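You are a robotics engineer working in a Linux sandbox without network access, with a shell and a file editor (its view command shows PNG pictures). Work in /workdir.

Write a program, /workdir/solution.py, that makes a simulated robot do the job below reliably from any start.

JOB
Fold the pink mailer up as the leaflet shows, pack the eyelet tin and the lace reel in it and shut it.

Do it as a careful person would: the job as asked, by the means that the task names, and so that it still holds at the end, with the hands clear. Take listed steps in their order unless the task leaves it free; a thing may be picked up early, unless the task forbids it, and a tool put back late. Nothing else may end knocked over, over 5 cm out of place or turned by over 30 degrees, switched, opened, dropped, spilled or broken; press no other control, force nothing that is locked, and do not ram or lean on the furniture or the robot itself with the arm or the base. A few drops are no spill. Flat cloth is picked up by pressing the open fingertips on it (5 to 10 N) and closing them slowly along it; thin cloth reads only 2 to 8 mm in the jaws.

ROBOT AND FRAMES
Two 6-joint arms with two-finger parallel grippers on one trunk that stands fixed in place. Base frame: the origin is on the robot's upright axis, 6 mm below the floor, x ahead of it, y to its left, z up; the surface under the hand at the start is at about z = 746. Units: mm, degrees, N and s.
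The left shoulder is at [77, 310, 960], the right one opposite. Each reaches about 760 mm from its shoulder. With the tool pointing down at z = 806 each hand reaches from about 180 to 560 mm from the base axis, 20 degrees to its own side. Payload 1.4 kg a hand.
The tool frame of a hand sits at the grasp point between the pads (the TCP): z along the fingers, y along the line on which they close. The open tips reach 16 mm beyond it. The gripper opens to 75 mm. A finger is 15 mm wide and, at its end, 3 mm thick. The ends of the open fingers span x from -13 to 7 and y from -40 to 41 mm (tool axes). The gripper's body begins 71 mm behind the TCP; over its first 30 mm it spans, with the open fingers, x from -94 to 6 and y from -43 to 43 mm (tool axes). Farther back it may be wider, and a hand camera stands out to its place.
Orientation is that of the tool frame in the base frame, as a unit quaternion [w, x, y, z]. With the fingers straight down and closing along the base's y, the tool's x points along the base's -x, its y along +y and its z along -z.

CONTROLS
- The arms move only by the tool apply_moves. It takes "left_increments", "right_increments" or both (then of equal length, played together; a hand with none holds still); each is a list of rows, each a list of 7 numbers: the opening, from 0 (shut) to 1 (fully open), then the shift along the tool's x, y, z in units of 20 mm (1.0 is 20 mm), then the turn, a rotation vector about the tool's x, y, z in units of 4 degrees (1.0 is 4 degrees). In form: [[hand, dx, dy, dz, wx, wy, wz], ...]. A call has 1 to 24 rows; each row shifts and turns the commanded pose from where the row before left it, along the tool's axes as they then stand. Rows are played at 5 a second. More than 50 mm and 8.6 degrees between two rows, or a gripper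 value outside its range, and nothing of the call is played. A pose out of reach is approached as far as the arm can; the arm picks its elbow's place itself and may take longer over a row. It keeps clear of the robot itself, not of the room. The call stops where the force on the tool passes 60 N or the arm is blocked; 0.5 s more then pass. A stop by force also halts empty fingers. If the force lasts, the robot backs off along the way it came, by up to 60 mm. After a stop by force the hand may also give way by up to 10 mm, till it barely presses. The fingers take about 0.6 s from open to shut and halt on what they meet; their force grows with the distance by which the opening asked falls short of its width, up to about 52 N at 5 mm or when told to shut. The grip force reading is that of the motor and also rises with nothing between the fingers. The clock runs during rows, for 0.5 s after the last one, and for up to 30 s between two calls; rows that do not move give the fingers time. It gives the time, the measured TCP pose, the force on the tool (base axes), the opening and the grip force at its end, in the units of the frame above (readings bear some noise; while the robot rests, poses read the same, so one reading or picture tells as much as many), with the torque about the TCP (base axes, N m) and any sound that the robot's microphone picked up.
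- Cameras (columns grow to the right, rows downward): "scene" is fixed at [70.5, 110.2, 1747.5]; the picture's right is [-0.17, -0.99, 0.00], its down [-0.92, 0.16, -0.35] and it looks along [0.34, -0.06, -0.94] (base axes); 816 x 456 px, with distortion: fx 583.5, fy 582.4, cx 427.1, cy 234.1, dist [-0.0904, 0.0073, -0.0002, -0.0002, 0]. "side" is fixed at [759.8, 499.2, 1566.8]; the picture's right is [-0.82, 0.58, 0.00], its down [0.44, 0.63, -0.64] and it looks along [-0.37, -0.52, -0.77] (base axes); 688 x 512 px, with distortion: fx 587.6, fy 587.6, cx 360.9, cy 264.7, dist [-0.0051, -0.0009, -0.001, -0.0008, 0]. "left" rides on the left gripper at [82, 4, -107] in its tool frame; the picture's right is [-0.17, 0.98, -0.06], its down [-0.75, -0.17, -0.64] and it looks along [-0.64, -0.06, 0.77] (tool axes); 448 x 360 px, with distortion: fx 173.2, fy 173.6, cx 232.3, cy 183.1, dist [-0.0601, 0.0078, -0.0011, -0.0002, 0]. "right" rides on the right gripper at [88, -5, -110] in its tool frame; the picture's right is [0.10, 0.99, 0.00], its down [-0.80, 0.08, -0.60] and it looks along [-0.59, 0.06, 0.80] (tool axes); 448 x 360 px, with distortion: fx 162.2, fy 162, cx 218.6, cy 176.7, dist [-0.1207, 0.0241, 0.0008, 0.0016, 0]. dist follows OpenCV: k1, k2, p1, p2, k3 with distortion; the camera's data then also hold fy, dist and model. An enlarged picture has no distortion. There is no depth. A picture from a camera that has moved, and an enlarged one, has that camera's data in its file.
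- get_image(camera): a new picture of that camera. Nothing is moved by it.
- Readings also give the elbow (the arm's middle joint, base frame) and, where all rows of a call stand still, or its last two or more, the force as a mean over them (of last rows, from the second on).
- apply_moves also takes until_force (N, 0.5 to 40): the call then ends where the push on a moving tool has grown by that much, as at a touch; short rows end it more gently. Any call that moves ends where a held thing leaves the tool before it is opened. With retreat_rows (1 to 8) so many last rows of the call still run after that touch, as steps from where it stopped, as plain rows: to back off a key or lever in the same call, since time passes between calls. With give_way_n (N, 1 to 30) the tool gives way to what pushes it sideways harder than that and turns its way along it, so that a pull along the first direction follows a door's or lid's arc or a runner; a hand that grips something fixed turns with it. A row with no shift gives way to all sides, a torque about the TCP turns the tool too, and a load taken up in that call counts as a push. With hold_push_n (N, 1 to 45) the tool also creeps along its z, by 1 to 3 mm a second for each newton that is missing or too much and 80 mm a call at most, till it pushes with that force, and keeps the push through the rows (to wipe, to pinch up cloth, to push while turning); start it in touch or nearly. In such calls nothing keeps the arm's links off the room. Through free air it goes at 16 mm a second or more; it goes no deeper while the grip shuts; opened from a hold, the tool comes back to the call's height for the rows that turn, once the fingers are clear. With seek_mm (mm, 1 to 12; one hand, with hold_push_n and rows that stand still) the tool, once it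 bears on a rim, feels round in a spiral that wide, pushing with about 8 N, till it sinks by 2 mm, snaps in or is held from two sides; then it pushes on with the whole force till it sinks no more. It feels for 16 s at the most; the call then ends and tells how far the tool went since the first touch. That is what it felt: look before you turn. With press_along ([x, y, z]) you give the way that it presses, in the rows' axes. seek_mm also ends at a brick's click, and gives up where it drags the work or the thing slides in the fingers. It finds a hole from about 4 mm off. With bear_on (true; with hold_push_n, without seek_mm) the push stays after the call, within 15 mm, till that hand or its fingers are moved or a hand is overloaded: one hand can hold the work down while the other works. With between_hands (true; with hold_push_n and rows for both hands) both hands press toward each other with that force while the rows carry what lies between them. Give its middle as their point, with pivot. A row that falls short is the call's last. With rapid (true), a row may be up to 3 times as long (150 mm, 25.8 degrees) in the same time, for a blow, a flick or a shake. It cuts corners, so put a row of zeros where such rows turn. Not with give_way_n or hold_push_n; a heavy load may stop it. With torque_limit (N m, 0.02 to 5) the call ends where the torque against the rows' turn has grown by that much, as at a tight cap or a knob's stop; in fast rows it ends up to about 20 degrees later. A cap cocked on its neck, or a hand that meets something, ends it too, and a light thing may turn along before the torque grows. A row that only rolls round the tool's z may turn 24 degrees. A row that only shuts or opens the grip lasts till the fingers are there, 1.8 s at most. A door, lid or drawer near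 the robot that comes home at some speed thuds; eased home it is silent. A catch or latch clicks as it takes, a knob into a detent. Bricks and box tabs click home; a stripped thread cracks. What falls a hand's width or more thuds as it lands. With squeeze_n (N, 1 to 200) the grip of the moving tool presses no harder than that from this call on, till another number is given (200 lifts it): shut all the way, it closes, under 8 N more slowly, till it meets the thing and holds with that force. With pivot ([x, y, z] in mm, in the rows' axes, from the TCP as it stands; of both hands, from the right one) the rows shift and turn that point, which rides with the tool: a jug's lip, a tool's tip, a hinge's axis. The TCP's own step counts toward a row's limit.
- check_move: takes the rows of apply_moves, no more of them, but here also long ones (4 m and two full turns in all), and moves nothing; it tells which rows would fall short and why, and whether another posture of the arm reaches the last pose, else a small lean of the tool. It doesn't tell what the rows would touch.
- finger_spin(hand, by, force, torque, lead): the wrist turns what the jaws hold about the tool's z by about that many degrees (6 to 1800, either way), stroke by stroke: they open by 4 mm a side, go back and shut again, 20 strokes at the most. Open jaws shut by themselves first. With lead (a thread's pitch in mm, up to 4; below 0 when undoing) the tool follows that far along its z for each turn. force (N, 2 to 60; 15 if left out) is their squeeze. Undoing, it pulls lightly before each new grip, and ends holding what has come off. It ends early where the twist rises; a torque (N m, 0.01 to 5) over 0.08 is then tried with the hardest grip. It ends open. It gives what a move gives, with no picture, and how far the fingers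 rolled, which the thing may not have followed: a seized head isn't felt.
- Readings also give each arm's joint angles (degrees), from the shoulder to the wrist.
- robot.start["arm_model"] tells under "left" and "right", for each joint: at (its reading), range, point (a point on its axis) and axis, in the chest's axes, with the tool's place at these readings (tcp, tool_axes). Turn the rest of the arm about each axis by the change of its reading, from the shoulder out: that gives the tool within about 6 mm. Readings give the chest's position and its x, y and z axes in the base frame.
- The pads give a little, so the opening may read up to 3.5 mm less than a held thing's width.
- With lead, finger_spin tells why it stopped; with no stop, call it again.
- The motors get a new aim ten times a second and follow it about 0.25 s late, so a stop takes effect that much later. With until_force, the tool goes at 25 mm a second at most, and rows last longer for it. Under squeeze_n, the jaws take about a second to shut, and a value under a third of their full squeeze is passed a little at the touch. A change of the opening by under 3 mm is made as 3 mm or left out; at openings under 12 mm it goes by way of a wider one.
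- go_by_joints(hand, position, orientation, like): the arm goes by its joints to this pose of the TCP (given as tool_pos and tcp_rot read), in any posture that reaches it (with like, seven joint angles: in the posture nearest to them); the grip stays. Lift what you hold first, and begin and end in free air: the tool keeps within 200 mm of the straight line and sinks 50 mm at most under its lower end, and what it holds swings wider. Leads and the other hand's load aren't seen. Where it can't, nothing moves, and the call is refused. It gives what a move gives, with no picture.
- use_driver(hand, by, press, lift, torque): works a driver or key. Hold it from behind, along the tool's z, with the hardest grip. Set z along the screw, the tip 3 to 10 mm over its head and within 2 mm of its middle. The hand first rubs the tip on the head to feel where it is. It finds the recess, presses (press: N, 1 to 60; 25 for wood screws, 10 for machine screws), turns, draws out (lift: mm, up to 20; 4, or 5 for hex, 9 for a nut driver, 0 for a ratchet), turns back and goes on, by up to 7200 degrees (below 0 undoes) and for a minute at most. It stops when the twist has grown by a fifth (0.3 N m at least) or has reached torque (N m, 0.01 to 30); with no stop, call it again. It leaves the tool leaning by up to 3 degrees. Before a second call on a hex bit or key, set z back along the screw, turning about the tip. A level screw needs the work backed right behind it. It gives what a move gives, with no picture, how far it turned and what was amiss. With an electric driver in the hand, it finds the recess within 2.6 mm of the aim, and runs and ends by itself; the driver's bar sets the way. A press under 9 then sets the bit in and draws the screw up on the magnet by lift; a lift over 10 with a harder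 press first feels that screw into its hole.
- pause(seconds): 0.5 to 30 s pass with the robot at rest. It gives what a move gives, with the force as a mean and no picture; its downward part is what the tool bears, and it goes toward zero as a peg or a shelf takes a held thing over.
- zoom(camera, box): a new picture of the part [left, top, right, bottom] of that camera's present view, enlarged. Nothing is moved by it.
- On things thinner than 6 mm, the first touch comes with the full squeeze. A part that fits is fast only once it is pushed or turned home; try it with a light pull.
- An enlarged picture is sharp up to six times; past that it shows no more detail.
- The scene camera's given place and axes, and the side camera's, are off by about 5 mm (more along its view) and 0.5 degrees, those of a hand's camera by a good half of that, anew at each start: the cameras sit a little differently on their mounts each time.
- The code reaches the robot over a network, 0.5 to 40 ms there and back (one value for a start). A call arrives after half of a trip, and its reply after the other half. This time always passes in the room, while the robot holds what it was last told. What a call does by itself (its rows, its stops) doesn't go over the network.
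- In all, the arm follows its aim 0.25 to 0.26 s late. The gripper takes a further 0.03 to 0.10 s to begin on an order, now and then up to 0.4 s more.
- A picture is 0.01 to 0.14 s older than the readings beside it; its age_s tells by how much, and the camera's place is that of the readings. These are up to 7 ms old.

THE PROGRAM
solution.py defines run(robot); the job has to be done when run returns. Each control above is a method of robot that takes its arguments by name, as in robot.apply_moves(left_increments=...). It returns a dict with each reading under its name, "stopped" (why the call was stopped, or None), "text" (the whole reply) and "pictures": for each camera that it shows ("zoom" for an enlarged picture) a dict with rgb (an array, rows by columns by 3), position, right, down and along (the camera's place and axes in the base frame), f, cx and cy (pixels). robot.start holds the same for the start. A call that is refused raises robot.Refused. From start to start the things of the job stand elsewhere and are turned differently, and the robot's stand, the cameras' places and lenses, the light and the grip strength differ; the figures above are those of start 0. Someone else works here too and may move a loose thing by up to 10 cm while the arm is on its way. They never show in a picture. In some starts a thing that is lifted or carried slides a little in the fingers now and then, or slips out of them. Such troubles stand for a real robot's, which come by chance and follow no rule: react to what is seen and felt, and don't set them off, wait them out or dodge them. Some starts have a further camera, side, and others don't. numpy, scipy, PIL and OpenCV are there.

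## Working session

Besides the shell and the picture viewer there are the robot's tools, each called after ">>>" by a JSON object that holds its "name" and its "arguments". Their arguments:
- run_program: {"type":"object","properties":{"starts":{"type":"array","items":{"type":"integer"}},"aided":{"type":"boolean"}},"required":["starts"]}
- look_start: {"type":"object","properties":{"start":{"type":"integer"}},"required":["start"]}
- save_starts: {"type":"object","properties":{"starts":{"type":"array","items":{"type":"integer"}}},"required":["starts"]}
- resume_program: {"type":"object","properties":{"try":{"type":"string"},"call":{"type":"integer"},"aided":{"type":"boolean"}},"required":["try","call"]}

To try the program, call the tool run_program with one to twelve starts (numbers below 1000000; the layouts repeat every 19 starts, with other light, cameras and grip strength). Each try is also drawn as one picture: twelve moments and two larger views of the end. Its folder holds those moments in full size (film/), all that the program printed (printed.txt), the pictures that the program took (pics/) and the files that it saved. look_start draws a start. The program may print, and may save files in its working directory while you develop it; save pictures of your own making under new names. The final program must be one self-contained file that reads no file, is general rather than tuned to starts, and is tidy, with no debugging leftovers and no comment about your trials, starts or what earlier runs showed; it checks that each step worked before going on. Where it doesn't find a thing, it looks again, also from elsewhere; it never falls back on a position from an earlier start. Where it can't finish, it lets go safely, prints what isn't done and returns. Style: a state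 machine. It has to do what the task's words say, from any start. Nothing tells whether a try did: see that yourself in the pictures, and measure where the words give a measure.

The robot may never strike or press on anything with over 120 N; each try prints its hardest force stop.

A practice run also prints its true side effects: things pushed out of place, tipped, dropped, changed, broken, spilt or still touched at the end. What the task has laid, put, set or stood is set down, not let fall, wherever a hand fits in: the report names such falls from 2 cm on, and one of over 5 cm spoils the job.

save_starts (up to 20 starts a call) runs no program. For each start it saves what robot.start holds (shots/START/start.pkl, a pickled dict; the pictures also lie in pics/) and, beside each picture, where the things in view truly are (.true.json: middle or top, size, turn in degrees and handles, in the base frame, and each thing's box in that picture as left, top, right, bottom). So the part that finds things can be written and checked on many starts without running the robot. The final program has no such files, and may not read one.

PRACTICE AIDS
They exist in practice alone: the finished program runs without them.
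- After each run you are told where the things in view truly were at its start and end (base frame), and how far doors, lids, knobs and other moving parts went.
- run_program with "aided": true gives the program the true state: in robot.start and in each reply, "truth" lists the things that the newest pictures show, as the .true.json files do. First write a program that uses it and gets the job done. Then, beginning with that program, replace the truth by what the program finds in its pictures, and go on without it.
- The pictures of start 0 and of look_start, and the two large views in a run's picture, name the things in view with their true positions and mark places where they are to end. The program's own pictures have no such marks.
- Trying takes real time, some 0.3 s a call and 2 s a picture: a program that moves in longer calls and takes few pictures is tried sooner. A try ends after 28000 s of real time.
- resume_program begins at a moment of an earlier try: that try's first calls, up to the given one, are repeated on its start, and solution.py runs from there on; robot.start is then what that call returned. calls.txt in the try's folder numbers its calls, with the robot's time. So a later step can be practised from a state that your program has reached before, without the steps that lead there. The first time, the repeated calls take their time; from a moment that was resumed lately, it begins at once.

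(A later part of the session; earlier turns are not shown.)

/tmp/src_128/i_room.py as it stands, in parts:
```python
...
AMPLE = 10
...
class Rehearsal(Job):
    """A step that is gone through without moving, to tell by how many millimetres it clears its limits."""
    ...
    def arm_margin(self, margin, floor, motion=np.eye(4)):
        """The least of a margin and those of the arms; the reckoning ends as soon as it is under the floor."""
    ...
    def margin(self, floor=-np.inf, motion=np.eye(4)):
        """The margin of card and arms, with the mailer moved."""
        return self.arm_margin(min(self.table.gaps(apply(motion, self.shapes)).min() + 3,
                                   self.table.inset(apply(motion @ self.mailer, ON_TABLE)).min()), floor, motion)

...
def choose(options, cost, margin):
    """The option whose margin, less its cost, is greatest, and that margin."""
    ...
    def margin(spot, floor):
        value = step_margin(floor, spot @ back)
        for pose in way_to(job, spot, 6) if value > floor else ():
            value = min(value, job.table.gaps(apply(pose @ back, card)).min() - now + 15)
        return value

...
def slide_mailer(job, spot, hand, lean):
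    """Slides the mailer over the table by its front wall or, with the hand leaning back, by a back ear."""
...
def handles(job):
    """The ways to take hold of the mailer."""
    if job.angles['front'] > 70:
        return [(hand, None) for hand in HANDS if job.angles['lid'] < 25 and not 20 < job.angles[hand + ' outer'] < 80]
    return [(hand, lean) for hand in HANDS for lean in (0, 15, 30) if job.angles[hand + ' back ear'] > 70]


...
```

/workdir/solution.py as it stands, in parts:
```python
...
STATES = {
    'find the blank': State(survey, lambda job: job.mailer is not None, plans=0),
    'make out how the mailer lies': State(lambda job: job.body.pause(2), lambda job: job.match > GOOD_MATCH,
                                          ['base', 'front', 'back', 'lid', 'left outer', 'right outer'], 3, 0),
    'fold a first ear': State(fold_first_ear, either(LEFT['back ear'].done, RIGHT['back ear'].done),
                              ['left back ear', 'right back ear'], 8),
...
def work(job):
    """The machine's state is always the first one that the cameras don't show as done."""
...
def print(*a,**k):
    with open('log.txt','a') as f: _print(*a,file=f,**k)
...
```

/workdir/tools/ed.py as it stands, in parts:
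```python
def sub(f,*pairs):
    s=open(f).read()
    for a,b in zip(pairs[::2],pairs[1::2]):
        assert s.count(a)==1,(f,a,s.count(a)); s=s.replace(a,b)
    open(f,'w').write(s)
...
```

```bash
cd /workdir && cat src/*.py > solution.py && python3 -c "import ast;ast.parse(open('solution.py').read());import solution;print('ok',len(solution.STATES))" && head -30 src/a_kin.py && cat src/c_see.py && grep -n -i -E "truth|open\(|pickle|debug|start [0-9]|run [0-9]|TODO" solution.py; awk '{ if (length>130) print FILENAME": "FNR": "length }' solution.py; python3 -m pyflakes solution.py 2>&1 | head
```

```text
ok 28
import contextlib
import functools
import itertools
import re
from collections import Counter, namedtuple

import cv2
import numpy as np
from scipy.ndimage import binary_fill_holes, gaussian_filter1d
from scipy.optimize import least_squares
from scipy.spatial.distance import cdist
from scipy.spatial.transform import Rotation

HANDS = ('left', 'right')
SIGN = {'left': 1, 'right': -1}
OTHER = {'left': 'right', 'right': 'left'}
EX, EY, EZ = np.eye(3)
DOWN = np.diag([-1.0, 1.0, -1.0])


# ---------------------------------------------------------------- geometry

def vec(*values):
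    return np.array(values, float)


def unit(v):
    v = np.asarray(v, float)
    return v / (np.linalg.norm(v, axis=-1, keepdims=True) + 1e-12)



# ---------------------------------------------------------------- pictures

TABLE_HEIGHT = 746


def camera_pose(picture):
    """The camera's pose in the base frame, as the robot tells it."""
    u, _, v = np.linalg.svd(np.column_stack([picture['right'], picture['down'], picture['along']]))
    return frame(u @ v, picture['position'])


def nudge(values):
    return frame(turn(values[:3]), values[3:])


def sample(image, pixels):
    """The image's values at an array of pixels; 0 outside it."""
    grid = np.clip(pixels, -1e4, 1e4).astype('f4').reshape(len(pixels), -1, 2)
    return cv2.remap(image, grid, None, cv2.INTER_LINEAR).reshape(pixels.shape[:-1] + image.shape[2:])


class View:
    """A picture and the pose of its camera."""

    def __init__(self, picture, pose):
        self.pose = pose
        self.rgb = cv2.GaussianBlur(picture['rgb'].astype('f4'), (0, 0), 0.7)
        self.size = vec(*self.rgb.shape[1::-1])
        self.focal = vec(picture['f'], picture.get('fy', picture['f']))
        self.centre = vec(picture['cx'], picture['cy'])
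        self.distortion = picture.get('dist')
        red, green, blue = cv2.split(self.rgb)
        self.pink = red - green + 1.2 * np.minimum(blue - green, 0)

    def pixels(self, points, pose=None):
        """Where points show; those that the lens doesn't take in land far outside the picture."""
        local = apply(inverse(self.pose if pose is None else pose), points)
        flat = local[..., :2] / np.maximum(local[..., 2:], 5)
        if self.distortion is not None:
            k1, k2, p1, p2, k3 = self.distortion
            x, y = flat[..., 0], flat[..., 1]
            r = np.minimum(x * x + y * y, 2.5)
            gain = np.where(r < 2.5, 1 + k1 * r + k2 * r ** 2 + k3 * r ** 3, 3)
            flat = np.stack([x * gain + 2 * p1 * x * y + p2 * (r + 2 * x * x),
                             y * gain + 2 * p2 * x * y + p1 * (r + 2 * y * y)], -1)
        return self.centre + self.focal * flat

    def holds(self, pixels):
        return ((pixels > 1) & (pixels < self.size - 2)).all(-1)

    def box_round(self, points):
        pixels = self.pixels(points)
        return np.r_[np.maximum(pixels.min(0), 0), np.minimum(pixels.max(0), self.size)].tolist()


class Plan:
    """A grid over a level plane: rows run along x and columns along y."""

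    def __init__(self, low, high, step):
        self.low, self.step = vec(*low), step
        self.xy = np.stack(np.meshgrid(*(np.arange(a, b, step) for a, b in zip(low, high)), indexing='ij'), -1)

    def pixels(self, view, height):
        return view.pixels(np.dstack([self.xy, np.full(self.xy.shape[:2], height)]))

    def cells(self, points):
        return ((np.asarray(points)[..., :2] - self.low) / self.step)[..., ::-1]

    def mask(self, outlines):
        mask = np.zeros(self.xy.shape[:2], 'u1')
        for outline in outlines:
            cv2.fillPoly(mask, [np.round(self.cells(outline) * 16).astype('i4')], 1, shift=4)
        return mask


def disc(radius):
    return cv2.getStructuringElement(cv2.MORPH_ELLIPSE, (2 * int(radius) + 1,) * 2)


def find_flat_blank(view, middle, height):
    """The pose of the flat blank on a level plane, to some millimetres, and how well it matches."""
    plan, patch = Plan(middle - 620, middle + 620, 4), Plan((-292, -292), (293, 293), 4)
    pink = np.clip(sample(view.pink, plan.pixels(view, height)), 0, 50)
    best = (0, None)
    for yaw in range(-180, 180, 3):
        inside = patch.mask([outline @ turn(yaw * EZ).T for *_, outline in PANELS.values()])
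        ring = cv2.dilate(inside, disc(6)) - inside
        match = cv2.matchTemplate(pink, (inside / inside.sum() - ring / ring.sum()).astype('f4'), cv2.TM_CCORR)
        _, score, _, (column, row) = cv2.minMaxLoc(match)
        if score > best[0]:
            best = (score, frame(turn(yaw * EZ), (*plan.xy[row, column] + 292, height)))
    return best[::-1]


BLANK_PLAN = Plan((-130, -230), (280, 230), 0.5)
BLANK_PANELS = np.max([BLANK_PLAN.mask([outline]) * (k + 1) for k, (*_, outline) in enumerate(PANELS.values())], 0)


def blank_rim(*clear):
    """Points on the blank's cut edge with no card at these distances beside them, their normals and panels."""
    rims = [rim_of(outline) for *_, outline in PANELS.values()]
    points, normals = map(np.vstack, zip(*rims))
    owners = np.repeat(range(len(rims)), [len(rim) for rim, _ in rims])
    free = sample(BLANK_PANELS, BLANK_PLAN.cells(points[:, None] + normals[:, None] * vec(*clear)[:, None])).max(1) == 0
    free &= (abs(points[:, 1]) < 204) | (abs(points[:, 0]) > 12)
    return points[free], normals[free], owners[free]


BLANK_RIM = blank_rim(3, 6, 9)[0] + CARD / 2 * EZ, blank_rim(3, 6, 9)[1]


def rim_contrast(view, pose):
    points, normals = BLANK_RIM
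    pixels = view.pixels(points[::3, None] + normals[::3, None] * vec(-7, 7)[:, None], pose)
    pink = np.clip(sample(view.pink, pixels), 0, 45)
    return (pink[:, 0] - pink[:, 1]) @ view.holds(pixels).all(1)


def sight_flat_blank(view, reaches):
    """Corrects the camera's pose by the flat blank's rim. Tells whether the rim was found."""
    points, normals = BLANK_RIM
    for reach in reaches:
        pixels = view.pixels(points)
        along = unit(view.pixels(points + np.cross(normals, EZ)) - pixels)
        across = along[:, ::-1] * (-1, 1)
        across *= np.sign(((view.pixels(points + normals) - pixels) * across).sum(1))[:, None]
        steps = np.arange(-reach - 3, reach + 3.1, 0.25)
        lines = pixels[:, None] + across[:, None] * steps[:, None]
        pink, light = sample(view.pink, lines), sample(view.rgb, lines).mean(-1)
        peak = gaussian_filter1d(pink, 2, order=1)[:, 12:-12].argmin(1)
        rows = np.arange(len(peak))
        good = view.holds(lines).all(1) & (pink[rows, peak] - pink[rows, peak + 24] > 16)
        good &= light[rows, peak + 24] > 0.4 * light[rows, peak]
        if good.sum() < 80:
            return False
        found = lines[rows, peak + 12][good]
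        fit = least_squares(lambda x: ((view.pixels(points[good], view.pose @ nudge(x)) - found) * across[good]).sum(1),
                            np.zeros(6), loss='cauchy', f_scale=max(0.4, reach / 6), max_nfev=30)
        view.pose = view.pose @ nudge(fit.x)
    return np.mean(abs(fit.fun) < 1) > 0.7
solution.py: 1865: 131
python3.13: No module named pyflakes
```

```bash
cd /workdir && cat src/i_room.py src/j_lid.py
```

```text
# ---------------------------------------------------------------- making room for a step

HOME = vec(390, -30)
AMPLE = 10
LEAST_ELBOW = 46
THING_RADIUS = {'lace reel': 27, 'eyelet tin': 38}
ON_TABLE = vec((-40, 60, 0), (-40, -60, 0), (40, 78, 0), (40, -78, 0))


class DryArm(Arm):
    """An arm that only notes where its moves end, or all their rows."""

    def __init__(self, arm, all_rows):
        vars(self).update(vars(arm), queue=[], stop=None, all_rows=all_rows)

    def pose(self):
        return self.goal

    def holds(self, least, most):
        return True

    def add(self, goal, force, _):
        self.goal, self.force = goal, force
        self.queue.append(self.stop)
        if self.all_rows:
            self.note()

    def to(self, *where, **how):
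        super().to(*where, **how)
        self.note()

    def note(self):
        self.stop = self.queue[-1] = (self, self.goal, self.point, self.grip, self.force, self.work)


class Rehearsal(Job):
    """A step that is gone through without moving, to tell by how many millimetres it clears its limits."""

    def __init__(self, job, *acts, avoid=()):
        vars(self).update(vars(job), body=self, angles=dict(job.angles), things=dict(job.things),
                          clicked=set(job.clicked), news='click')
        self.arms = {hand: DryArm(arm, len(avoid) > 0) for hand, arm in job.body.arms.items()}
        self.left, self.right = self.arms.values()
        self.avoid, self.stages, self.shapes = avoid, {}, {}
        for act in acts:
            act(self)
            self.stand_back(self.left, self.right)
            self.play()
        self.stages, self.shapes = list(self.stages.values()), np.unique(np.vstack(list(self.shapes.values())).round(), axis=0)

    def play(self, **_):
        paths = [arm.queue or [arm.stop] for arm in self.arms.values()]
        for row in range(max(map(len, paths))):
            stops = [stop for path in paths if (stop := path[min(row, len(path) - 1)])]
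            self.stages[tuple(map(id, stops))] = stops
        self.shapes[(*self.angles.values(), *self.mailer.flat)] = self.card()
        self.left.queue, self.right.queue = [], []

    def stand_back(self, *arms):
        for arm in arms:
            arm.stop = None
            arm.queue.append(None)

    def pause(self, *_):
        pass

    def glance(self, _):
        """The mailer comes a little nearer as its back wall is turned up."""
        self.set_mailer(self.mailer @ frame(origin=-8 * EX))

    def stage_margin(self, stops, motion):
        margins, real, commanded = [AMPLE], [], []
        for arm, goal, point, grip, force, work in stops:
            q, room = arm.joints_at(motion @ goal)
            read = arm.read_joints(q)[0]
            middles, radii = arm.balls(q)
            real.append((middles, radii))
            commanded.append(arm_balls(arm.hand, read + arm.yielding(read, point, force), grip))
            margins += [2 * room + 4, q[2] - LEAST_ELBOW, (self.table.gaps(middles) - radii).min() + 12,
                        chest_gap(commanded[-1]) - CHEST_ROOM - 4]
            if len(self.avoid):
                margins.append((cdist(middles, apply(work, self.avoid)).min(1) - radii).min() - 8)
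        return min(margins + [arm_gap(*real) + 4, arm_gap(*commanded) + 7] if len(stops) == 2 else margins)

    def arm_margin(self, margin, floor, motion=np.eye(4)):
        """The least of a margin and those of the arms; the reckoning ends as soon as it is under the floor."""
        for index, stops in enumerate(list(self.stages)):
            if margin <= floor:
                break
            if (less := self.stage_margin(stops, motion)) < margin:
                margin = less
                self.stages.insert(0, self.stages.pop(index))
        return margin

    def margin(self, floor=-np.inf, motion=np.eye(4)):
        """The margin of card and arms, with the mailer moved."""
        return self.arm_margin(min(self.table.gaps(apply(motion, self.shapes)).min() + 3,
                                   self.table.inset(apply(motion @ self.mailer, ON_TABLE)).min()), floor, motion)

    def low_points(self):
        """Points where card or a hand comes as low as the things' tops."""
        hands = [apply(goal, HAND_BALLS[:, :3]) + HAND_BALLS[:, 3:] * unit((x, y, -1))
                 for stops in self.stages for _, goal, *_ in stops for x in (-1, 1) for y in (-1, 1)]
        points = np.vstack([self.shapes, *hands])
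        return points[points[:, 2] < self.table.height + THING_HEIGHT + 6]


def choose(options, cost, margin):
    """The option whose margin, less its cost, is greatest, and that margin."""
    best = (-np.inf, None, -np.inf)
    for option in sorted(options, key=cost):
        floor = best[0] + cost(option)
        if floor >= AMPLE:
            break
        if (value := min(margin(option, floor), AMPLE)) > floor:
            best = (value - cost(option), option, value)
    return best[1:]


def raised_card(job):
    card = job.card()
    return card[card[:, 2] > job.table.height + 14]


def way_to(job, spot, count):
    return [blend(job.mailer, spot, share, vec(60, 0, 0)) for share in np.arange(1, count + 1) / count]


def best_spot(job, step_margin):
    """The mailer's pose that suits a step best of those that it can be slid to, and its margin."""
    card, back = job.card(), inverse(job.mailer)
    now = min(job.table.gaps(card).min(), -2)

    def margin(spot, floor):
        value = step_margin(floor, spot @ back)
        for pose in way_to(job, spot, 6) if value > floor else ():
            value = min(value, job.table.gaps(apply(pose @ back, card)).min() - now + 15)
        return value

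    spots = [frame(turn(yaw * EZ), (x, y, job.mailer[2, 3]))
             for x in range(260, 441, 10) for y in range(-210, 151, 20) for yaw in range(-35, 36, 5)]
    return choose(spots, lambda spot: np.linalg.norm(spot[:2, 3] - HOME) / 25 + 8 * abs(spot[1, 0]), margin)


def pull_blank(job, spot):
    """Draws the flat blank nearer, with the fingertips on the table behind its side walls."""
    arms = job.left, job.right
    for arm in arms:
        arm.to((64, 170 * arm.sign, 90), across(arm, 30), CORNER, 0, pace=40)
        arm.to((64, 170 * arm.sign, 8))
    job.body.play()
    for arm in arms:
        arm.to((62, 170 * arm.sign, -2), force=-EZ, pace=3)
        arm.to((45, 170 * arm.sign, -3), force=(-3, 0, -6), pace=4)
    for pose in way_to(job, spot, 4):
        job.set_mailer(pose)
        for arm in arms:
            arm.to((45, 170 * arm.sign, -3), force=(-3, 0, -6), pace=7)
        job.body.play()
    for arm in arms:
        arm.to(arm.place() + 8 * EX, rows=2)
        let_up(arm)


def fold_first_ear(job):
    """Folds the back ear that is easier to reach where the blank lies, or first draws the blank nearer."""
    def cost(option):
        (_, hold, heading, back), pull = option
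        return abs(hold[0] - 45) / 12 + abs(heading) / 20 + abs(back) / 4 + (pull and 5 + pull / 30)

    def margin(option, floor):
        spot = job.mailer @ frame(origin=-option[1] * EX)
        on_table = job.table.inset(apply(spot, ON_TABLE)).min() if option[1] else AMPLE
        return rehearsal(*option[0]).arm_margin(on_table, floor, spot @ inverse(job.mailer))

    @functools.cache
    def rehearsal(hand, *stance):
        return Rehearsal(job, lambda dry: fold_back_ear(dry, dry.arms[hand], *stance))

    stances = itertools.product(HANDS, ((0, 50), (20, 50), (40, 65), (80, 60)), (0, -25, 25, -50, 50), (0, -10, 12))
    ((hand, *stance), pull), _ = choose(itertools.product(stances, (0, 40, 60, 80, 100, 130)), cost, margin)
    if pull:
        pull_blank(job, job.mailer @ frame(origin=-pull * EX))
    else:
        fold_back_ear(job, job.body.arms[hand], *stance)


def slide_mailer(job, spot, hand, lean):
    """Slides the mailer over the table by its front wall or, with the hand leaning back, by a back ear."""
    arm = job.body.arms[hand]
    if lean is None:
        hold_front_wall(job, arm)
    else:
        take_back_ear(job, arm, lean)
    arm.by(4 * EZ, rows=2)
    held = inverse(job.mailer) @ arm.goal
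    for pose in way_to(job, spot, 4):
        job.set_mailer(pose)
        arm.to(apply(held, arm.point), held[:3, :3], pace=8, swing=2)
    arm.by(-3 * EZ, rows=2)
    job.body.play()
    leave_pinch(arm)


def handles(job):
    """The ways to take hold of the mailer."""
    if job.angles['front'] > 70:
        return [(hand, None) for hand in HANDS if job.angles['lid'] < 25 and not 20 < job.angles[hand + ' outer'] < 80]
    return [(hand, lean) for hand in HANDS for lean in (0, 15, 30) if job.angles[hand + ' back ear'] > 70]


def shift_mailer(job, spot):
    handle, _ = choose(handles(job), lambda handle: (handle[1] or 0) / 15,
                       lambda handle, floor: Rehearsal(job, lambda dry: slide_mailer(dry, spot, *handle)).arm_margin(AMPLE, floor))
    slide_mailer(job, spot, *handle)


# ---------------------------------------------------------------- moving and packing the things

GRASP = vec(0, 0, 10)
PACK_LEAN = 35
Grasp = namedtuple('Grasp', 'hand heading lean width askew lengthwise')


def shoulder_bearing(hand, place):
    return np.degrees(np.arctan2(place[1] - 300 * SIGN[hand], place[0] - 60))


def grasps(job, name, leans):
    """The ways to take a thing that are within reach. The tin squares itself up in jaws that are a little askew."""
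    thing = job.things[name]
    for hand, lean, off in itertools.product(HANDS, leans, range(-180, 180, 10)):
        heading, askew, width = (thing.yaw + off + 180) % 360 - 180, 0, 49
        lengthwise = 'tin' in name and abs(cos(off)) < 0.7
        if 'tin' in name:
            askew, width = abs((off + 45) % 90 - 45), 60 if lengthwise else 42
        grasp, arm = Grasp(hand, heading, lean, width * thing.scale, askew, lengthwise), job.body.arms[hand]
        rotation = turn(heading * EZ) @ across(arm, lean)
        if askew <= (0 if lengthwise else 20) and abs(heading - shoulder_bearing(hand, thing.place)) < 100:
            if arm.joints_at(frame(rotation, thing.place + 10 * EZ - rotation @ GRASP))[1] > -8:
                yield grasp


def awkwardness(grasp, place):
    return (abs(grasp.heading - shoulder_bearing(grasp.hand, place)) / 40 + grasp.askew / 5 + abs(grasp.lean - 30) / 10
            + 4 * grasp.lengthwise - SIGN[grasp.hand] * place[1] / 100)


def over(arm, place, heading, lean, height, **how):
    """Queues bringing the jaws to a thing's place on the table, or so much higher."""
    arm.work = np.eye(4)
    low = 1.5 + (CORNER - GRASP) @ vec(abs(sin(lean)), 0, cos(lean))
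    arm.to(place + (low + height) * EZ, turn(heading * EZ) @ across(arm, lean), GRASP, **how)


def carry_low(job, name, grasp, place, heading):
    """Queues carrying a thing close over the table."""
    arm, start = job.body.arms[grasp.hand], job.things[name].place
    way = np.linspace(start, place, 30)
    gaps = [np.linalg.norm(way - thing.place, axis=1) - 35 for other, thing in job.loose_things().items() if other != name]
    height = np.interp(np.min([job.table.gaps(way), *gaps]), (-30, -10, 35, 36), (48, 30, 30, 14))
    for share in np.linspace(0, 1, 5):
        over(arm, start + share * (place - start), grasp.heading + share * (heading - grasp.heading), grasp.lean, height, pace=20)


def fetch_margin(job, name, grasp, place, heading, floor):
    def act(dry):
        arm = dry.arms[grasp.hand]
        for height in (60, 0):
            over(arm, job.things[name].place, grasp.heading, grasp.lean, height, grip=74, pace=40, swing=12)
        carry_low(dry, name, grasp, place, heading)

    fingers = job.things[name].place + np.outer((-42, 42), turn(grasp.heading * EZ) @ EY)
    return Rehearsal(job, act, avoid=raised_card(job)).arm_margin(job.table.gaps(fingers).min() + 8, floor)


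def pick_up(job, name, grasp):
    """Looks at the thing once more from over it, and takes it. If it is gone, the hand goes back the way it came.

    Glare can hide a thing from the hand's camera: where the scene camera finds it again at the same place, that counts."""
    body, arm, thing = job.body, job.body.arms[grasp.hand], job.things[name]
    park(body, job.other(arm))
    over(arm, thing.place, grasp.heading, grasp.lean, 60, grip=74, pace=40)
    arm.to()
    body.play(squeeze_n=200)
    near = find_thing(job.hand_view(arm), job.table, name, thing.place, 90)
    sharp, found_again = near.match > GOOD_MATCH, np.linalg.norm(thing.place - job.missed_at) < 8
    if near.match > FAINT_MATCH and np.linalg.norm(near.place - thing.place) < 15 or found_again and not sharp:
        thing = job.things[name] = near if sharp else thing
        over(arm, thing.place, grasp.heading, grasp.lean, 24)
        body.play()
        over(arm, thing.place + arm.lag() / 2, grasp.heading, grasp.lean, 0, pace=8)
        arm.to(grip=0, rows=7)
        body.play(squeeze_n=18)
        if arm.holds(grasp.width - 9, grasp.width + 7):
            job.held = name, grasp
            return
        arm.to(grip=74, rows=4)
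    job.things[name], job.missed_at = None, thing.place
    job.moved_aside.discard(name)
    over(arm, thing.place, grasp.heading, grasp.lean, 60)
    job.stand_back(arm)
    body.play()
    raise Trouble(f'the {name} is not where it lay')


def carry_out(job, name, grasp):
    """Plays the queued moves of a hand that holds a thing."""
    job.body.play(loaded=True)
    if not job.body.arms[grasp.hand].holds(grasp.width - 10, grasp.width + 8):
        raise Trouble(f'the {name} has slipped')


def put_down(job, name, grasp, place, heading):
    """Sets the held thing down on the table below it."""
    arm = job.body.arms[grasp.hand]
    over(arm, place, heading, grasp.lean, 0, pace=7)
    carry_out(job, name, grasp)
    job.held = None
    arm.to(grip=74, rows=4)
    arm.by(60 * EZ)


def put_back(job):
    """Brings a thing that is still in the fingers back to where it lay."""
    (name, grasp), job.held = job.held, None
    arm, place = job.body.arms[grasp.hand], job.things[name].place
    carry_out(job, name, grasp)
    arm.by((job.table.height + 100 - apply(arm.goal, GRASP)[2]) * EZ)
    over(arm, place, grasp.heading, grasp.lean, 90)
    put_down(job, name, grasp, place, grasp.heading)
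    job.body.play()


def side_places(job, name, hand, zone):
    """A few places for a thing on one side of the mailer, and the worth of each."""
    start, s = job.things[name].place, SIGN[hand]
    places = vec(*itertools.product(range(280, 651, 10), HOME[1] + s * np.arange(190, 461, 10), [start[2]]))
    zone = np.vstack([zone, job.card(), *(DOT_POINTS + (*HOME + (x, 0), start[2]) for x in (-30, 30))])
    room = np.min([job.table.gaps(places) - 45, job.table.inset(places) - 45, cdist(places, zone).min(1) - 50,
                   *(np.linalg.norm(places - thing.place, axis=1) - 100
                     for other, thing in job.loose_things().items() if other != name)], 0)
    far = np.linalg.norm(places[:, :2] - HOME - (110, 260 * s), axis=1) + 0.3 * np.linalg.norm(places - start, axis=1)
    worth = np.minimum(room, AMPLE) - far / 25
    for _ in range(4):
        place = places[worth.argmax()]
        yield place, worth.max() + min(job.table.gaps(np.linspace(start, place, 30)).min() + 30, 0)
        worth[np.linalg.norm(places - place, axis=1) < 50] = -1e3


def make_way(job, place):
    """Slides the mailer away from a place that it bars. Tells whether that was of any use."""
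    def clearance(motion):
        return (cdist(apply(motion, card)[:, :2], lane[:, :2]).min() - 60) / 4

    def margin(floor, motion):
        value = clearance(motion)
        return value if value <= floor else min(value, max(hold.margin(floor, motion) for hold in holds))

    card, shoulder = job.card(), vec(60, np.copysign(300, place[1] - job.mailer[1, 3]), place[2])
    lane = place + np.outer((0, 50), unit(shoulder - place))
    holds = [Rehearsal(job, lambda dry: slide_mailer(dry, dry.mailer, *handle)) for handle in handles(job)]
    if not holds or clearance(np.eye(4)) > AMPLE - 4:
        return False
    spot, value = best_spot(job, margin)
    if of_use := value > clearance(np.eye(4)) + 4:
        shift_mailer(job, spot)
    return of_use


def set_aside(job, name, zone):
    """Puts a thing where it is clear of these points and easy to take."""
    start, places = job.place_of(name), {hand: list(side_places(job, name, hand, zone)) for hand in HANDS}
    ways = [(grasp, place, shoulder_bearing(grasp.hand, place) - 45 * SIGN[grasp.hand] * grasp.lengthwise, worth)
            for grasp in grasps(job, name, (-25, -12, 0, 10, 20, 30, 38, 45)) for place, worth in places[grasp.hand]]
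    if not ways:
        raise Trouble(f'the {name} is out of reach')
    (grasp, place, heading, _), margin = choose(ways, lambda way: awkwardness(way[0], start) - way[3] + AMPLE,
                                                lambda way, floor: fetch_margin(job, name, *way[:3], floor))
    if margin < -3 and make_way(job, start):
        job.look()
        return set_aside(job, name, zone)
    pick_up(job, name, grasp)
    carry_low(job, name, grasp, place, heading)
    put_down(job, name, grasp, place, heading)
    job.things[name] = job.things[name]._replace(place=place, yaw=heading + 90 * grasp.lengthwise)
    job.moved_aside.add(name)


def pack_grasp(job, name, tray):
    """The best grasp from which a thing can go straight into a tray at this pose, and its margin."""
    place = job.place_of(name)
    return choose([grasp for grasp in grasps(job, name, [PACK_LEAN]) if not grasp.lengthwise],
                  lambda grasp: awkwardness(grasp, place),
                  lambda grasp, floor: fetch_margin(job, name, grasp, *beside(tray, grasp.hand), floor))


def beside(tray, hand):
    return apply(tray, (-5, 185 * SIGN[hand], -CARD / 2)), turn_of(tray[:3, :3])[2]


def put_in_tray(job, name, grasp, y):
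    """Lowers the held thing into the tray. The hand leans toward the middle to stay clear of the wall."""
    arm = job.body.arms[grasp.hand]
    arm.work = job.mailer
    arm.to((-5, 140 * arm.sign, 92), across(arm, PACK_LEAN), GRASP)
    arm.to((0, y, 90), across(arm, PACK_LEAN, -8 * np.sign(y) * arm.sign))
    arm.to((2, y, 45), pace=15)
    carry_out(job, name, grasp)
    arm.to(vec(2, y, 19) + arm.lag() / 2, pace=7)
    carry_out(job, name, grasp)
    job.held = None
    arm.to(grip=arm.width + 7, rows=4)
    arm.by(25 * EZ, pace=8)
    arm.to((-5, y, 95))
    arm.to((-5, 200 * arm.sign, 105), across(arm, PACK_LEAN))


def reach_into_tray(job):
    for arm in (job.left, job.right):
        put_in_tray(job, None, Grasp(arm.hand, 0, PACK_LEAN, 45, 0, False), 30 * arm.sign)
        over(arm, *beside(job.mailer, arm.hand), PACK_LEAN, 30)
        job.stand_back(arm)
        job.body.play()


def pack(job, name):
    """Puts a thing in the free half of the tray, or first where it can be taken for that."""
    grasp, margin = pack_grasp(job, name, job.mailer)
    if grasp is None or margin < -3 and name not in job.moved_aside:
        set_aside(job, name, job.card())
        return
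    arm = job.body.arms[grasp.hand]
    pick_up(job, name, grasp)
    carry_low(job, name, grasp, *beside(job.mailer, grasp.hand))
    carry_out(job, name, grasp)
    y = 27 * (-np.sign(sum(job.packed.values())) or arm.sign)
    put_in_tray(job, name, grasp, y)
    job.packed[name] = y


# ---------------------------------------------------------------- shutting the lid

ON_FLAP = vec(241, 12, -CARD / 2)


def on_lid(job, panel, point, **angles):
    return apply(panel_poses({**job.angles, **angles})[panel], point)


def take_lid(job, arm, panel, hold, out):
    """Pinches the standing lid, or its flap, from above."""
    rotation = along(arm, out, job.angles['back'] + job.angles['lid'] + job.angles['flap'] - 90)
    arm.to(on_lid(job, panel, (275, 130 * arm.sign, 0)), rotation, PINCH, 60, pace=40)
    arm.to(on_lid(job, panel, hold + (30, 22 * arm.sign, 0)))
    arm.to(on_lid(job, panel, hold), pace=15)
    job.body.play(squeeze_n=200)
    pinch(job.body, arm, None, 22)


def fold_wing(job, arm):
    holder, s = job.other(arm), arm.sign
    take_lid(job, holder, 'lid', vec(197, 44 * holder.sign, 0), 38)
    job.angles['lid'] = 90 - job.angles['back']
    holder.to(on_lid(job, 'lid', (197, 44 * holder.sign, 0)), along(holder, 38), force=-3 * EZ, rows=3)
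    sweep_flat(job, arm, on_lid(job, 'lid', (153, 67 * s, 0)), s * EY, -EX, 33, along(arm, 58), 14)
    job.stand_back(arm)
    job.body.play()
    leave_pinch(holder)
    job.angles[arm.hand + ' wing'] = 100


def hold_side_wall(job, arm):
    """Holds the tray down by the top of a side wall, clear of the lid's way."""
    arm.to((-11, 110 * arm.sign, 95), along(arm, 70), CORNER, 54, pace=40)
    press_on_side_wall(job, arm, 17)


def leave_side_wall(arm):
    arm.to(rows=3)
    arm.by((0, 30 * arm.sign, 25))


def crease_flap(job):
    """Pinches the tuck flap from above and turns it forward while the lid stays upright."""
    body, arm, holder = job.body, job.right, job.left
    hold, upright = vec(240, -25, 0), 90 - job.angles['back']

    def take(lid, flap, **how):
        arm.to(on_lid(job, 'flap', hold, lid=upright + lid, flap=flap), along(arm, 30, lid + flap), **how)
        brace(holder, arm)

    hold_side_wall(job, holder)
    take_lid(job, arm, 'flap', hold, 30)
    for angle in np.linspace(job.angles['flap'], 88, 14):
        take(-angle / 11, angle, force=min(angle / 20, 1.2) * EX)
    body.play()
    body.pause(SETTING_TIME)
    for angle in (75, 65, 55, 50):
        take(0, angle)
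    arm.to(grip=45, rows=3)
    arm.by(-60 * arm.goal[:3, 2] @ arm.work[:3, :3])
    arm.by(-70 * EY)
    body.play()
    leave_side_wall(holder)
    job.angles.update(lid=upright, flap=50)


def straddle(arm, lid, flap, slack=0, rear=False):
    """The move that puts one fingertip on the flap and the other, the rear one, behind the lid."""
    poses = panel_poses({'back': 90, 'lid': lid, 'flap': flap})
    lean = max(lid - 45, -10)
    tip, normal, jaws = apply(poses['flap'], ON_FLAP), poses['lid'][:3, 2], vec(cos(lean), 0, sin(lean))
    grip = slack + (apply(poses['lid'], ON_FLAP) - tip) @ normal / (jaws @ normal)
    return dict(place=tip + rear * grip * jaws, rotation=along(arm, 35, lean),
                point=(6.5, (rear - 0.5) * arm.sign * grip, 16), grip=grip, pace=10)


def lid_axes(lid):
    """The ways from the finger on the flap toward the lid's hinge and onward round it."""
    return vec((sin(lid + 22), -cos(lid + 22)), (0, 0), (-cos(lid + 22), -sin(lid + 22)))


def tuck_flap(job):
    """Bends the flap in, takes the corner of lid and flap between the fingers, and leads the flap behind the front wall."""
    body, arm, holder = job.body, job.right, job.left
    hold_side_wall(job, holder)
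    first = on_lid(job, 'flap', ON_FLAP)
    arm.to(first + (0, 150 * arm.sign, 40), along(arm, 35, -10), (6.5, -20 * arm.sign, 16), 40, pace=40)
    arm.to(first + (8, 0, 16))
    body.play(squeeze_n=200)
    bend = [(np.interp(share, (0, 0.45), (job.angles['lid'] + job.angles['back'] - 90, 35)),
             np.interp(share, (0, 0.45, 1), (job.angles['flap'], 80, 122)),
             np.interp(share, (0, 0.7, 1), (3, 8, 3))) for share in np.linspace(0, 1, 19)]
    lead(job, arm, [straddle(arm, *step) for step in bend], [lid_axes(lid) for lid, *_ in bend], vec(3, 1.5))
    arm.to(**straddle(arm, 35, 122), force=arm.force @ arm.work[:3, :3], rows=4)
    angles = range(35, 69, 3)
    lead(job, arm, [straddle(arm, lid, 122, rear=True) for lid in angles], [lid_axes(lid) for lid in angles], vec(2.5, 2.2))
    shut_lid(job, arm, angles[-1])


def shut_lid(job, arm, start):
    """Takes the one finger off the flap and the holding hand out of the wing's way, and presses the lid shut."""
    holder, rear = job.other(arm), (6.5, arm.sign * arm.grip / 2, 16)
    spot = apply(inverse(job.mailer @ panel_poses({'back': 90, 'lid': start})['lid']) @ arm.goal, rear)

    def press(*steps):
        for lid, lean, grip in steps:
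            arm.to(on_lid(job, 'lid', spot, back=90, lid=lid), along(arm, 35, lean), (6.5, arm.sign * grip / 2, 16), grip,
                   force=-(lid - 48) / 4 * EZ, rows=2)
        job.body.play()

    holder.to(force=-12 * EZ, rows=6)
    press((start, 16, 57), (start, 8, 60), (71, 2, 66))
    leave_side_wall(holder)
    job.body.play()
    press((76, -2, 74), (83, -4, 74), (90, -6, 74))
    job.body.pause(SETTING_TIME)
    let_up(arm)
    job.angles.update(lid=91, flap=89)


def press_lid_home(job):
    arm = job.right
    arm.to((-20, 130 * arm.sign, 110), along(arm, 20), CORNER, 30, pace=40)
    arm.to((-20, 0, 85))
    arm.to((-20, 0, 62), force=-2 * EZ, pace=5)
    arm.to(force=-12 * EZ, rows=4)
    job.body.play()
    let_up(arm)
    job.angles['lid'] = 91


def open_lid(job):
    """Pushes the lid back up by the edge of its flap, where the flap has missed the tray."""
    arm, holder = job.right, job.left

    def edge(lid):
        return on_lid(job, 'flap', (260.5, 10, 0), lid=lid) - (4, 0, 12)

    hold_side_wall(job, holder)
    start = job.angles['lid']
    arm.to(edge(start) + (-20, 130 * arm.sign, 30), along(arm, 45), CORNER, 0, pace=40)
    arm.to(edge(start) - 14 * EX)
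    job.body.play()
    for lid in np.linspace(start, -8, 14):
        arm.to(edge(lid), force=(2, 0, 1))
    job.body.play()
    job.body.pause(SETTING_TIME)
    arm.to(edge(20))
    arm.by((-30, 130 * arm.sign, 0))
    job.body.play()
    leave_side_wall(holder)
    job.angles['lid'] = 10
```

```bash
cd /workdir; ls v | head -30; ls shots/0 shots/0/pics
```

```text
004_start0.pkl
004_start17.pkl
all.png
cols.pkl
ev2.pkl
m.png
m1.png
rect.png
tin.pkl
shots/0:
pics
start.pkl

shots/0/pics:
000_left.json
000_left.png
000_left.true.json
000_right.json
000_right.png
000_right.true.json
000_scene.json
000_scene.png
000_scene.true.json
000_side.json
000_side.png
000_side.true.json
```

```bash
cd /workdir && python3 - <<'EOF'
exec(open('/workdir/tools/ed.py').read())
s=open('src/a_kin.py').read()
if not s.startswith('"""'):
    open('src/a_kin.py','w').write('''"""Folds the pink mailer up, packs the eyelet tin and the lace reel in it and shuts it.

A state machine, STATES at the end of this file, does the work. After each act a model of the folded card is
fitted to new camera views, and the first state that they don't show as done is the next one.
Units: mm, degrees, N and s.
"""
'''+s)
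sub('src/i_room.py','''    handle, _ = choose(handles(job), lambda handle: (handle[1] or 0) / 15,
                       lambda handle, floor: Rehearsal(job, lambda dry: slide_mailer(dry, spot, *handle)).arm_margin(AMPLE, floor))
''','''    def margin(handle, floor):
        return Rehearsal(job, lambda dry: slide_mailer(dry, spot, *handle)).arm_margin(AMPLE, floor)

    handle, _ = choose(handles(job), lambda handle: (handle[1] or 0) / 15, margin)
''')
EOF
N=0 sh mk.sh "" && Q=1 timeout 500 python3 tools/mock2.py 14 | tail -8 | cut -c1-200; cat src/*.py > solution.py && python3 -c "import solution;print('ok')"; rm -rf __pycache__
```

```text
  choose pack_grasp right h1 l35 w42 a0 m=10 0s
  choose pack_grasp left h-3 l35 w49 a0 m=10 0s
  choose best_spot (380,-30,0) m=10 0s
shift the mailer
  choose shift_mailer ('left', None) m=10 0s
end
left: [] 
mock time 774
ok
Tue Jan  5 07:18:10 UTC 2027
```

>>> {"name": "run_program", "arguments": {"starts": [228,229,230,231,232,233,234,235,236,237,238,239], "aided": false}}

```text
start 228: the program ran to its end; ended at 943 s after 407 calls; force stops 0; side effects: none; picture: runs/129_start228/film.png
truly, at the start (base frame, mm): pink mailer middle [334.0, -16.0, 748.0], turned -101.0 degrees; eyelet tin middle [511.0, 215.0, 754.0], turned -42.0 degrees; pink mailer inside top [338.0, -17.0, 749.0], turned -101.0 degrees; lace reel middle [435.0, -224.0, 755.0], turned 5.0 degrees; spacer strip middle [227.0, 436.0, 759.0], turned 12.0 degrees; board rest middle [239.0, 494.0, 752.0], turned -6.0 degrees; spacer strip middle [240.0, 534.0, 759.0], turned -12.0 degrees; spacer strip middle [237.0, 389.0, 759.0], turned 12.0 degrees; pink mailer right inner wall middle [301.0, -189.0, 748.0], turned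 to -0.0 degrees (shut 90.0, open 0.0); pink mailer right wall top middle [307.0, -157.0, 748.0], turned to -0.0 degrees (shut 90.0, open 0.0); spacer strip middle [178.0, 485.0, 755.0], turned -26.0 degrees; pink mailer right outer wall middle [314.0, -124.0, 748.0], turned to -0.0 degrees (shut 90.0, open 0.0); pink mailer right back ear middle [393.0, -126.0, 748.0], turned to 0.0 degrees (shut 90.0, open 0.0); book back board middle [359.0, 513.0, 769.0], turned -78.0 degrees; spacer strip middle [197.0, 577.0, 756.0], turned 12.0 degrees; pink mailer right lid wing middle [472.0, -134.0, 748.0], turned to 0.0 degrees (shut 90.0, open 0.0)
truly, at the end (base frame, mm): pink mailer middle [378.0, -34.0, 748.0], turned -90.0 degrees; eyelet tin middle [378.0, -6.0, 757.0], turned -2.0 degrees; pink mailer inside top [382.0, -34.0, 749.0], turned -90.0 degrees; lace reel middle [378.0, -64.0, 758.0], turned -6.0 degrees; thumb nut middle [466.0, 308.0, 752.0], turned 102.0 degrees; book page middle [356.0, 318.0, 760.0], turned -78.0 degrees; pink mailer right wall top middle [377.0, -109.0, 809.0], turned to 88.0 degrees (shut 90.0, open 0.0); pink mailer left wall top middle [379.0, 42.0, 809.0], turned to 94.8 degrees (shut 90.0, open 0.0); board rest middle [316.0, 310.0, 751.0], turned -78.0 degrees; pink mailer right outer wall middle [377.0, -112.0, 779.0], turned to 89.5 degrees (shut 90.0, open 0.0); pink mailer right back ear middle [404.0, -109.0, 776.0], turned to 89.4 degrees (shut 90.0, open 0.0); thumb nut middle [421.0, 359.0, 752.0], turned 143.0 degrees; pink mailer right inner wall middle [377.0, -105.0, 779.0], turned to 91.3 degrees (shut 90.0, open 0.0); pink mailer left outer wall middle [379.0, 45.0, 779.0], turned to 89.6 degrees (shut 90.0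, open 0.0); pink mailer left back ear middle [406.0, 41.0, 776.0], turned to 89.4 degrees (shut 90.0, open 0.0); pink mailer right lid wing middle [379.0, -98.0, 785.0], turned to 96.6 degrees (shut 90.0, open 0.0)
truly, parts that move: pink mailer right inner wall turns from 90 (shut) to 0 (open) degrees: -0 at the start, -0 to 110.2 on the way, 91.3 at the end; pink mailer right wall top turns from 90 (shut) to 0 (open) degrees: -0 at the start, -0 to 98.7 on the way, 88 at the end; pink mailer right outer wall turns from 90 (shut) to 0 (open) degrees: -0 at the start, -0 to 90.7 on the way, 89.5 at the end; pink mailer right back ear turns from 90 (shut) to 0 (open) degrees: 0 at the start, 0 to 172 on the way, 89.4 at the end; pink mailer right lid wing turns from 90 (shut) to 0 (open) degrees: 0 at the start, 0 to 163.4 on the way, 96.6 at the end; pink mailer left inner wall turns from 90 (shut) to 0 (open) degrees: -0 at the start, -0 to 107.5 on the way, 84.5 at the end; pink mailer left wall top turns from 90 (shut) to 0 (open) degrees: -0 at the start, -0 to 95.4 on the way, 94.8 at the end; pink mailer left outer wall turns from 90 (shut) to 0 (open) degrees: -0 at the start, -0 to 91.3 on the way, 89.6 at the end
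The mailer is folded, packed and shut.

start 229: the program ran to its end; ended at 981 s after 452 calls; force stops 0; side effects: none; picture: runs/129_start229/film.png
truly, at the start (base frame, mm): pink mailer middle [266.0, 50.0, 742.0], turned -93.0 degrees; eyelet tin middle [370.0, 323.0, 749.0], turned -50.0 degrees; pink mailer inside top [270.0, 50.0, 744.0], turned -93.0 degrees; lace reel middle [392.0, -189.0, 750.0], turned 140.0 degrees; yellow baby t-shirt middle [341.0, -371.0, 762.0], its own corners (two of the hem, then the upper outer ends) [[293.0, -458.0, 743.0], [340.0, -437.0, 763.0], [446.0, -436.0, 744.0], [291.0, -285.0, 742.0]], the middle of its top edge [431.0, -387.0, 749.0], 26% lying open; pink mailer left inner wall middle [275.0, 226.0, 742.0], turned to -0.0 degrees (shut 90.0, open 0.0); pink mailer left wall top middle [273.0, 193.0, 742.0], turned to -0.0 degrees (shut 90.0, open 0.0); pink mailer left outer wall middle [272.0, 159.0, 742.0], turned to -0.0 degrees (shut 90.0, open 0.0); pink mailer left back ear middle [349.0, 143.0, 742.0], turned to 0.0 degrees (shut 90.0, open 0.0); pink mailer left front ear middle [193.0, 150.0, 742.0], turned to -0.0 degrees (shut 90.0, open 0.0); book page middle [235.0, 407.0, 755.0], turned -73.0 degrees; thumb nut middle [328.0, 418.0, 747.0], turned 141.0 degrees; pink mailer left lid wing middle [428.0, 132.0, 742.0], turned to 0.0 degrees (shut 90.0, open 0.0); board rest middle [195.0, 395.0, 746.0], turned -73.0 degrees; book page middle [154.0, 383.0, 755.0], turned -73.0 degrees; rose button middle [425.0, 421.0, 749.0], turned 145.0 degrees
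truly, at the end (base frame, mm): pink mailer middle [400.0, -39.0, 742.0], turned -89.0 degrees; eyelet tin middle [410.0, -7.0, 752.0], turned -1.0 degrees; pink mailer inside top [404.0, -39.0, 744.0], turned -89.0 degrees; lace reel middle [402.0, -71.0, 753.0], turned 126.0 degrees; yellow baby t-shirt middle [341.0, -371.0, 762.0], its own corners (two of the hem, then the upper outer ends) [[293.0, -458.0, 743.0], [340.0, -437.0, 763.0], [446.0, -436.0, 744.0], [291.0, -285.0, 742.0]], the middle of its top edge [431.0, -387.0, 749.0], 26% lying open; mailer leaflet middle [610.0, 202.0, 874.0], turned -70.0 degrees; pink mailer left wall top middle [399.0, 37.0, 803.0], turned to 94.7 degrees (shut 90.0, open 0.0); pink mailer right wall top middle [401.0, -114.0, 804.0], turned to 86.7 degrees (shut 90.0, open 0.0); pink mailer left outer wall middle [399.0, 40.0, 773.0], turned to 89.6 degrees (shut 90.0, open 0.0); pink mailer left back ear middle [426.0, 37.0, 771.0], turned to 89.4 degrees (shut 90.0, open 0.0); pink mailer right outer wall middle [401.0, -117.0, 773.0], turned to 89.5 degrees (shut 90.0, open 0.0); pink mailer right back ear middle [428.0, -113.0, 771.0], turned to 89.4 degrees (shut 90.0, open 0.0); pink mailer left inner wall middle [399.0, 33.0, 773.0], turned to 84.6 degrees (shut 90.0, open 0.0); pink mailer right inner wall middle [401.0, -110.0, 774.0], turned to 92.7 degrees (shut 90.0, open 0.0); pink mailer left lid wing middle [401.0, 25.0, 779.0], turned to 99.5 degrees (shut 90.0, open 0.0); pink mailer left front ear middle [371.0, 36.0, 772.0], turned to 89.4 degrees (shut 90.0, open 0.0)
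truly, parts that move: pink mailer left inner wall turns from 90 (shut) to 0 (open) degrees: -0 at the start, -0 to 109.4 on the way, 84.6 at the end; pink mailer left wall top turns from 90 (shut) to 0 (open) degrees: -0 at the start, -0 to 95.4 on the way, 94.7 at the end; pink mailer left outer wall turns from 90 (shut) to 0 (open) degrees: -0 at the start, -0 to 90.9 on the way, 89.6 at the end; pink mailer left back ear turns from 90 (shut) to 0 (open) degrees: 0 at the start, 0 to 172 on the way, 89.4 at the end; pink mailer left front ear turns from 90 (shut) to 0 (open) degrees: -0 at the start, -14.4 to 172 on the way, 89.4 at the end; pink mailer left lid wing turns from 90 (shut) to 0 (open) degrees: 0 at the start, 0 to 172 on the way, 99.5 at the end; pink mailer back wall turns from 90 (shut) to 0 (open) degrees: -0 at the start, -0 to 91.3 on the way, 90.2 at the end; pink mailer lid turns from 90 (shut) to 0 (open) degrees: -0 at the start, -3.3 to 91.5 on the way, 91.5 at the end
The mailer is folded, packed and shut.

start 230: the program ran to its end; ended at 1112 s after 499 calls; force stops 0; side effects: none; picture: runs/129_start230/film.png
truly, at the start (base frame, mm): pink mailer middle [381.0, -137.0, 743.0], turned -97.0 degrees; eyelet tin middle [517.0, 48.0, 750.0], turned 59.0 degrees; pink mailer inside top [385.0, -138.0, 744.0], turned -97.0 degrees; lace reel middle [427.0, -336.0, 750.0], turned 111.0 degrees; spacer strip middle [449.0, 363.0, 754.0], turned -25.0 degrees; spacer strip middle [452.0, 398.0, 754.0], turned -11.0 degrees; pink mailer right inner wall middle [361.0, -312.0, 743.0], turned to -0.0 degrees (shut 90.0, open 0.0); spacer strip middle [433.0, 302.0, 752.0], turned -11.0 degrees; pink mailer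 right wall top middle [365.0, -279.0, 743.0], turned to -0.0 degrees (shut 90.0, open 0.0); pink mailer right outer wall middle [369.0, -245.0, 743.0], turned to -0.0 degrees (shut 90.0, open 0.0); board rest middle [473.0, 397.0, 747.0], turned -44.0 degrees; pink mailer right front ear middle [293.0, -224.0, 743.0], turned to -0.0 degrees (shut 90.0, open 0.0); spacer strip middle [471.0, 493.0, 749.0], turned -11.0 degrees; pink mailer right back ear middle [448.0, -242.0, 743.0], turned to 0.0 degrees (shut 90.0, open 0.0); book page middle [427.0, 209.0, 754.0], turned -101.0 degrees; spacer strip middle [513.0, 459.0, 754.0], turned 6.0 degrees
truly, at the end (base frame, mm): pink mailer middle [374.0, -29.0, 743.0], turned -88.0 degrees; eyelet tin middle [368.0, -62.0, 753.0], turned 1.0 degrees; pink mailer inside top [378.0, -28.0, 745.0], turned -88.0 degrees; lace reel middle [374.0, -2.0, 753.0], turned 129.0 degrees; book page middle [427.0, 209.0, 754.0], turned -101.0 degrees; board rest middle [473.0, 200.0, 746.0], turned -101.0 degrees; spacer strip middle [433.0, 302.0, 752.0], turned -11.0 degrees; book page middle [519.0, 190.0, 754.0], turned -101.0 degrees; pink mailer left wall top middle [372.0, 47.0, 804.0], turned to 94.8 degrees (shut 90.0, open 0.0); pink mailer right wall top middle [377.0, -104.0, 804.0], turned to 86.2 degrees (shut 90.0, open 0.0); pink mailer left outer wall middle [372.0, 50.0, 774.0], turned to 89.6 degrees (shut 90.0, open 0.0); pink mailer left back ear middle [399.0, 47.0, 772.0], turned to 89.4 degrees (shut 90.0, open 0.0); pink mailer left inner wall middle [372.0, 43.0, 774.0], turned to 84.5 degrees (shut 90.0, open 0.0); spacer strip middle [449.0, 363.0, 754.0], turned -25.0 degrees; pink mailer left lid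 wing middle [374.0, 36.0, 780.0], turned to 96.7 degrees (shut 90.0, open 0.0); pink mailer right outer wall middle [377.0, -107.0, 774.0], turned to 89.6 degrees (shut 90.0, open 0.0)
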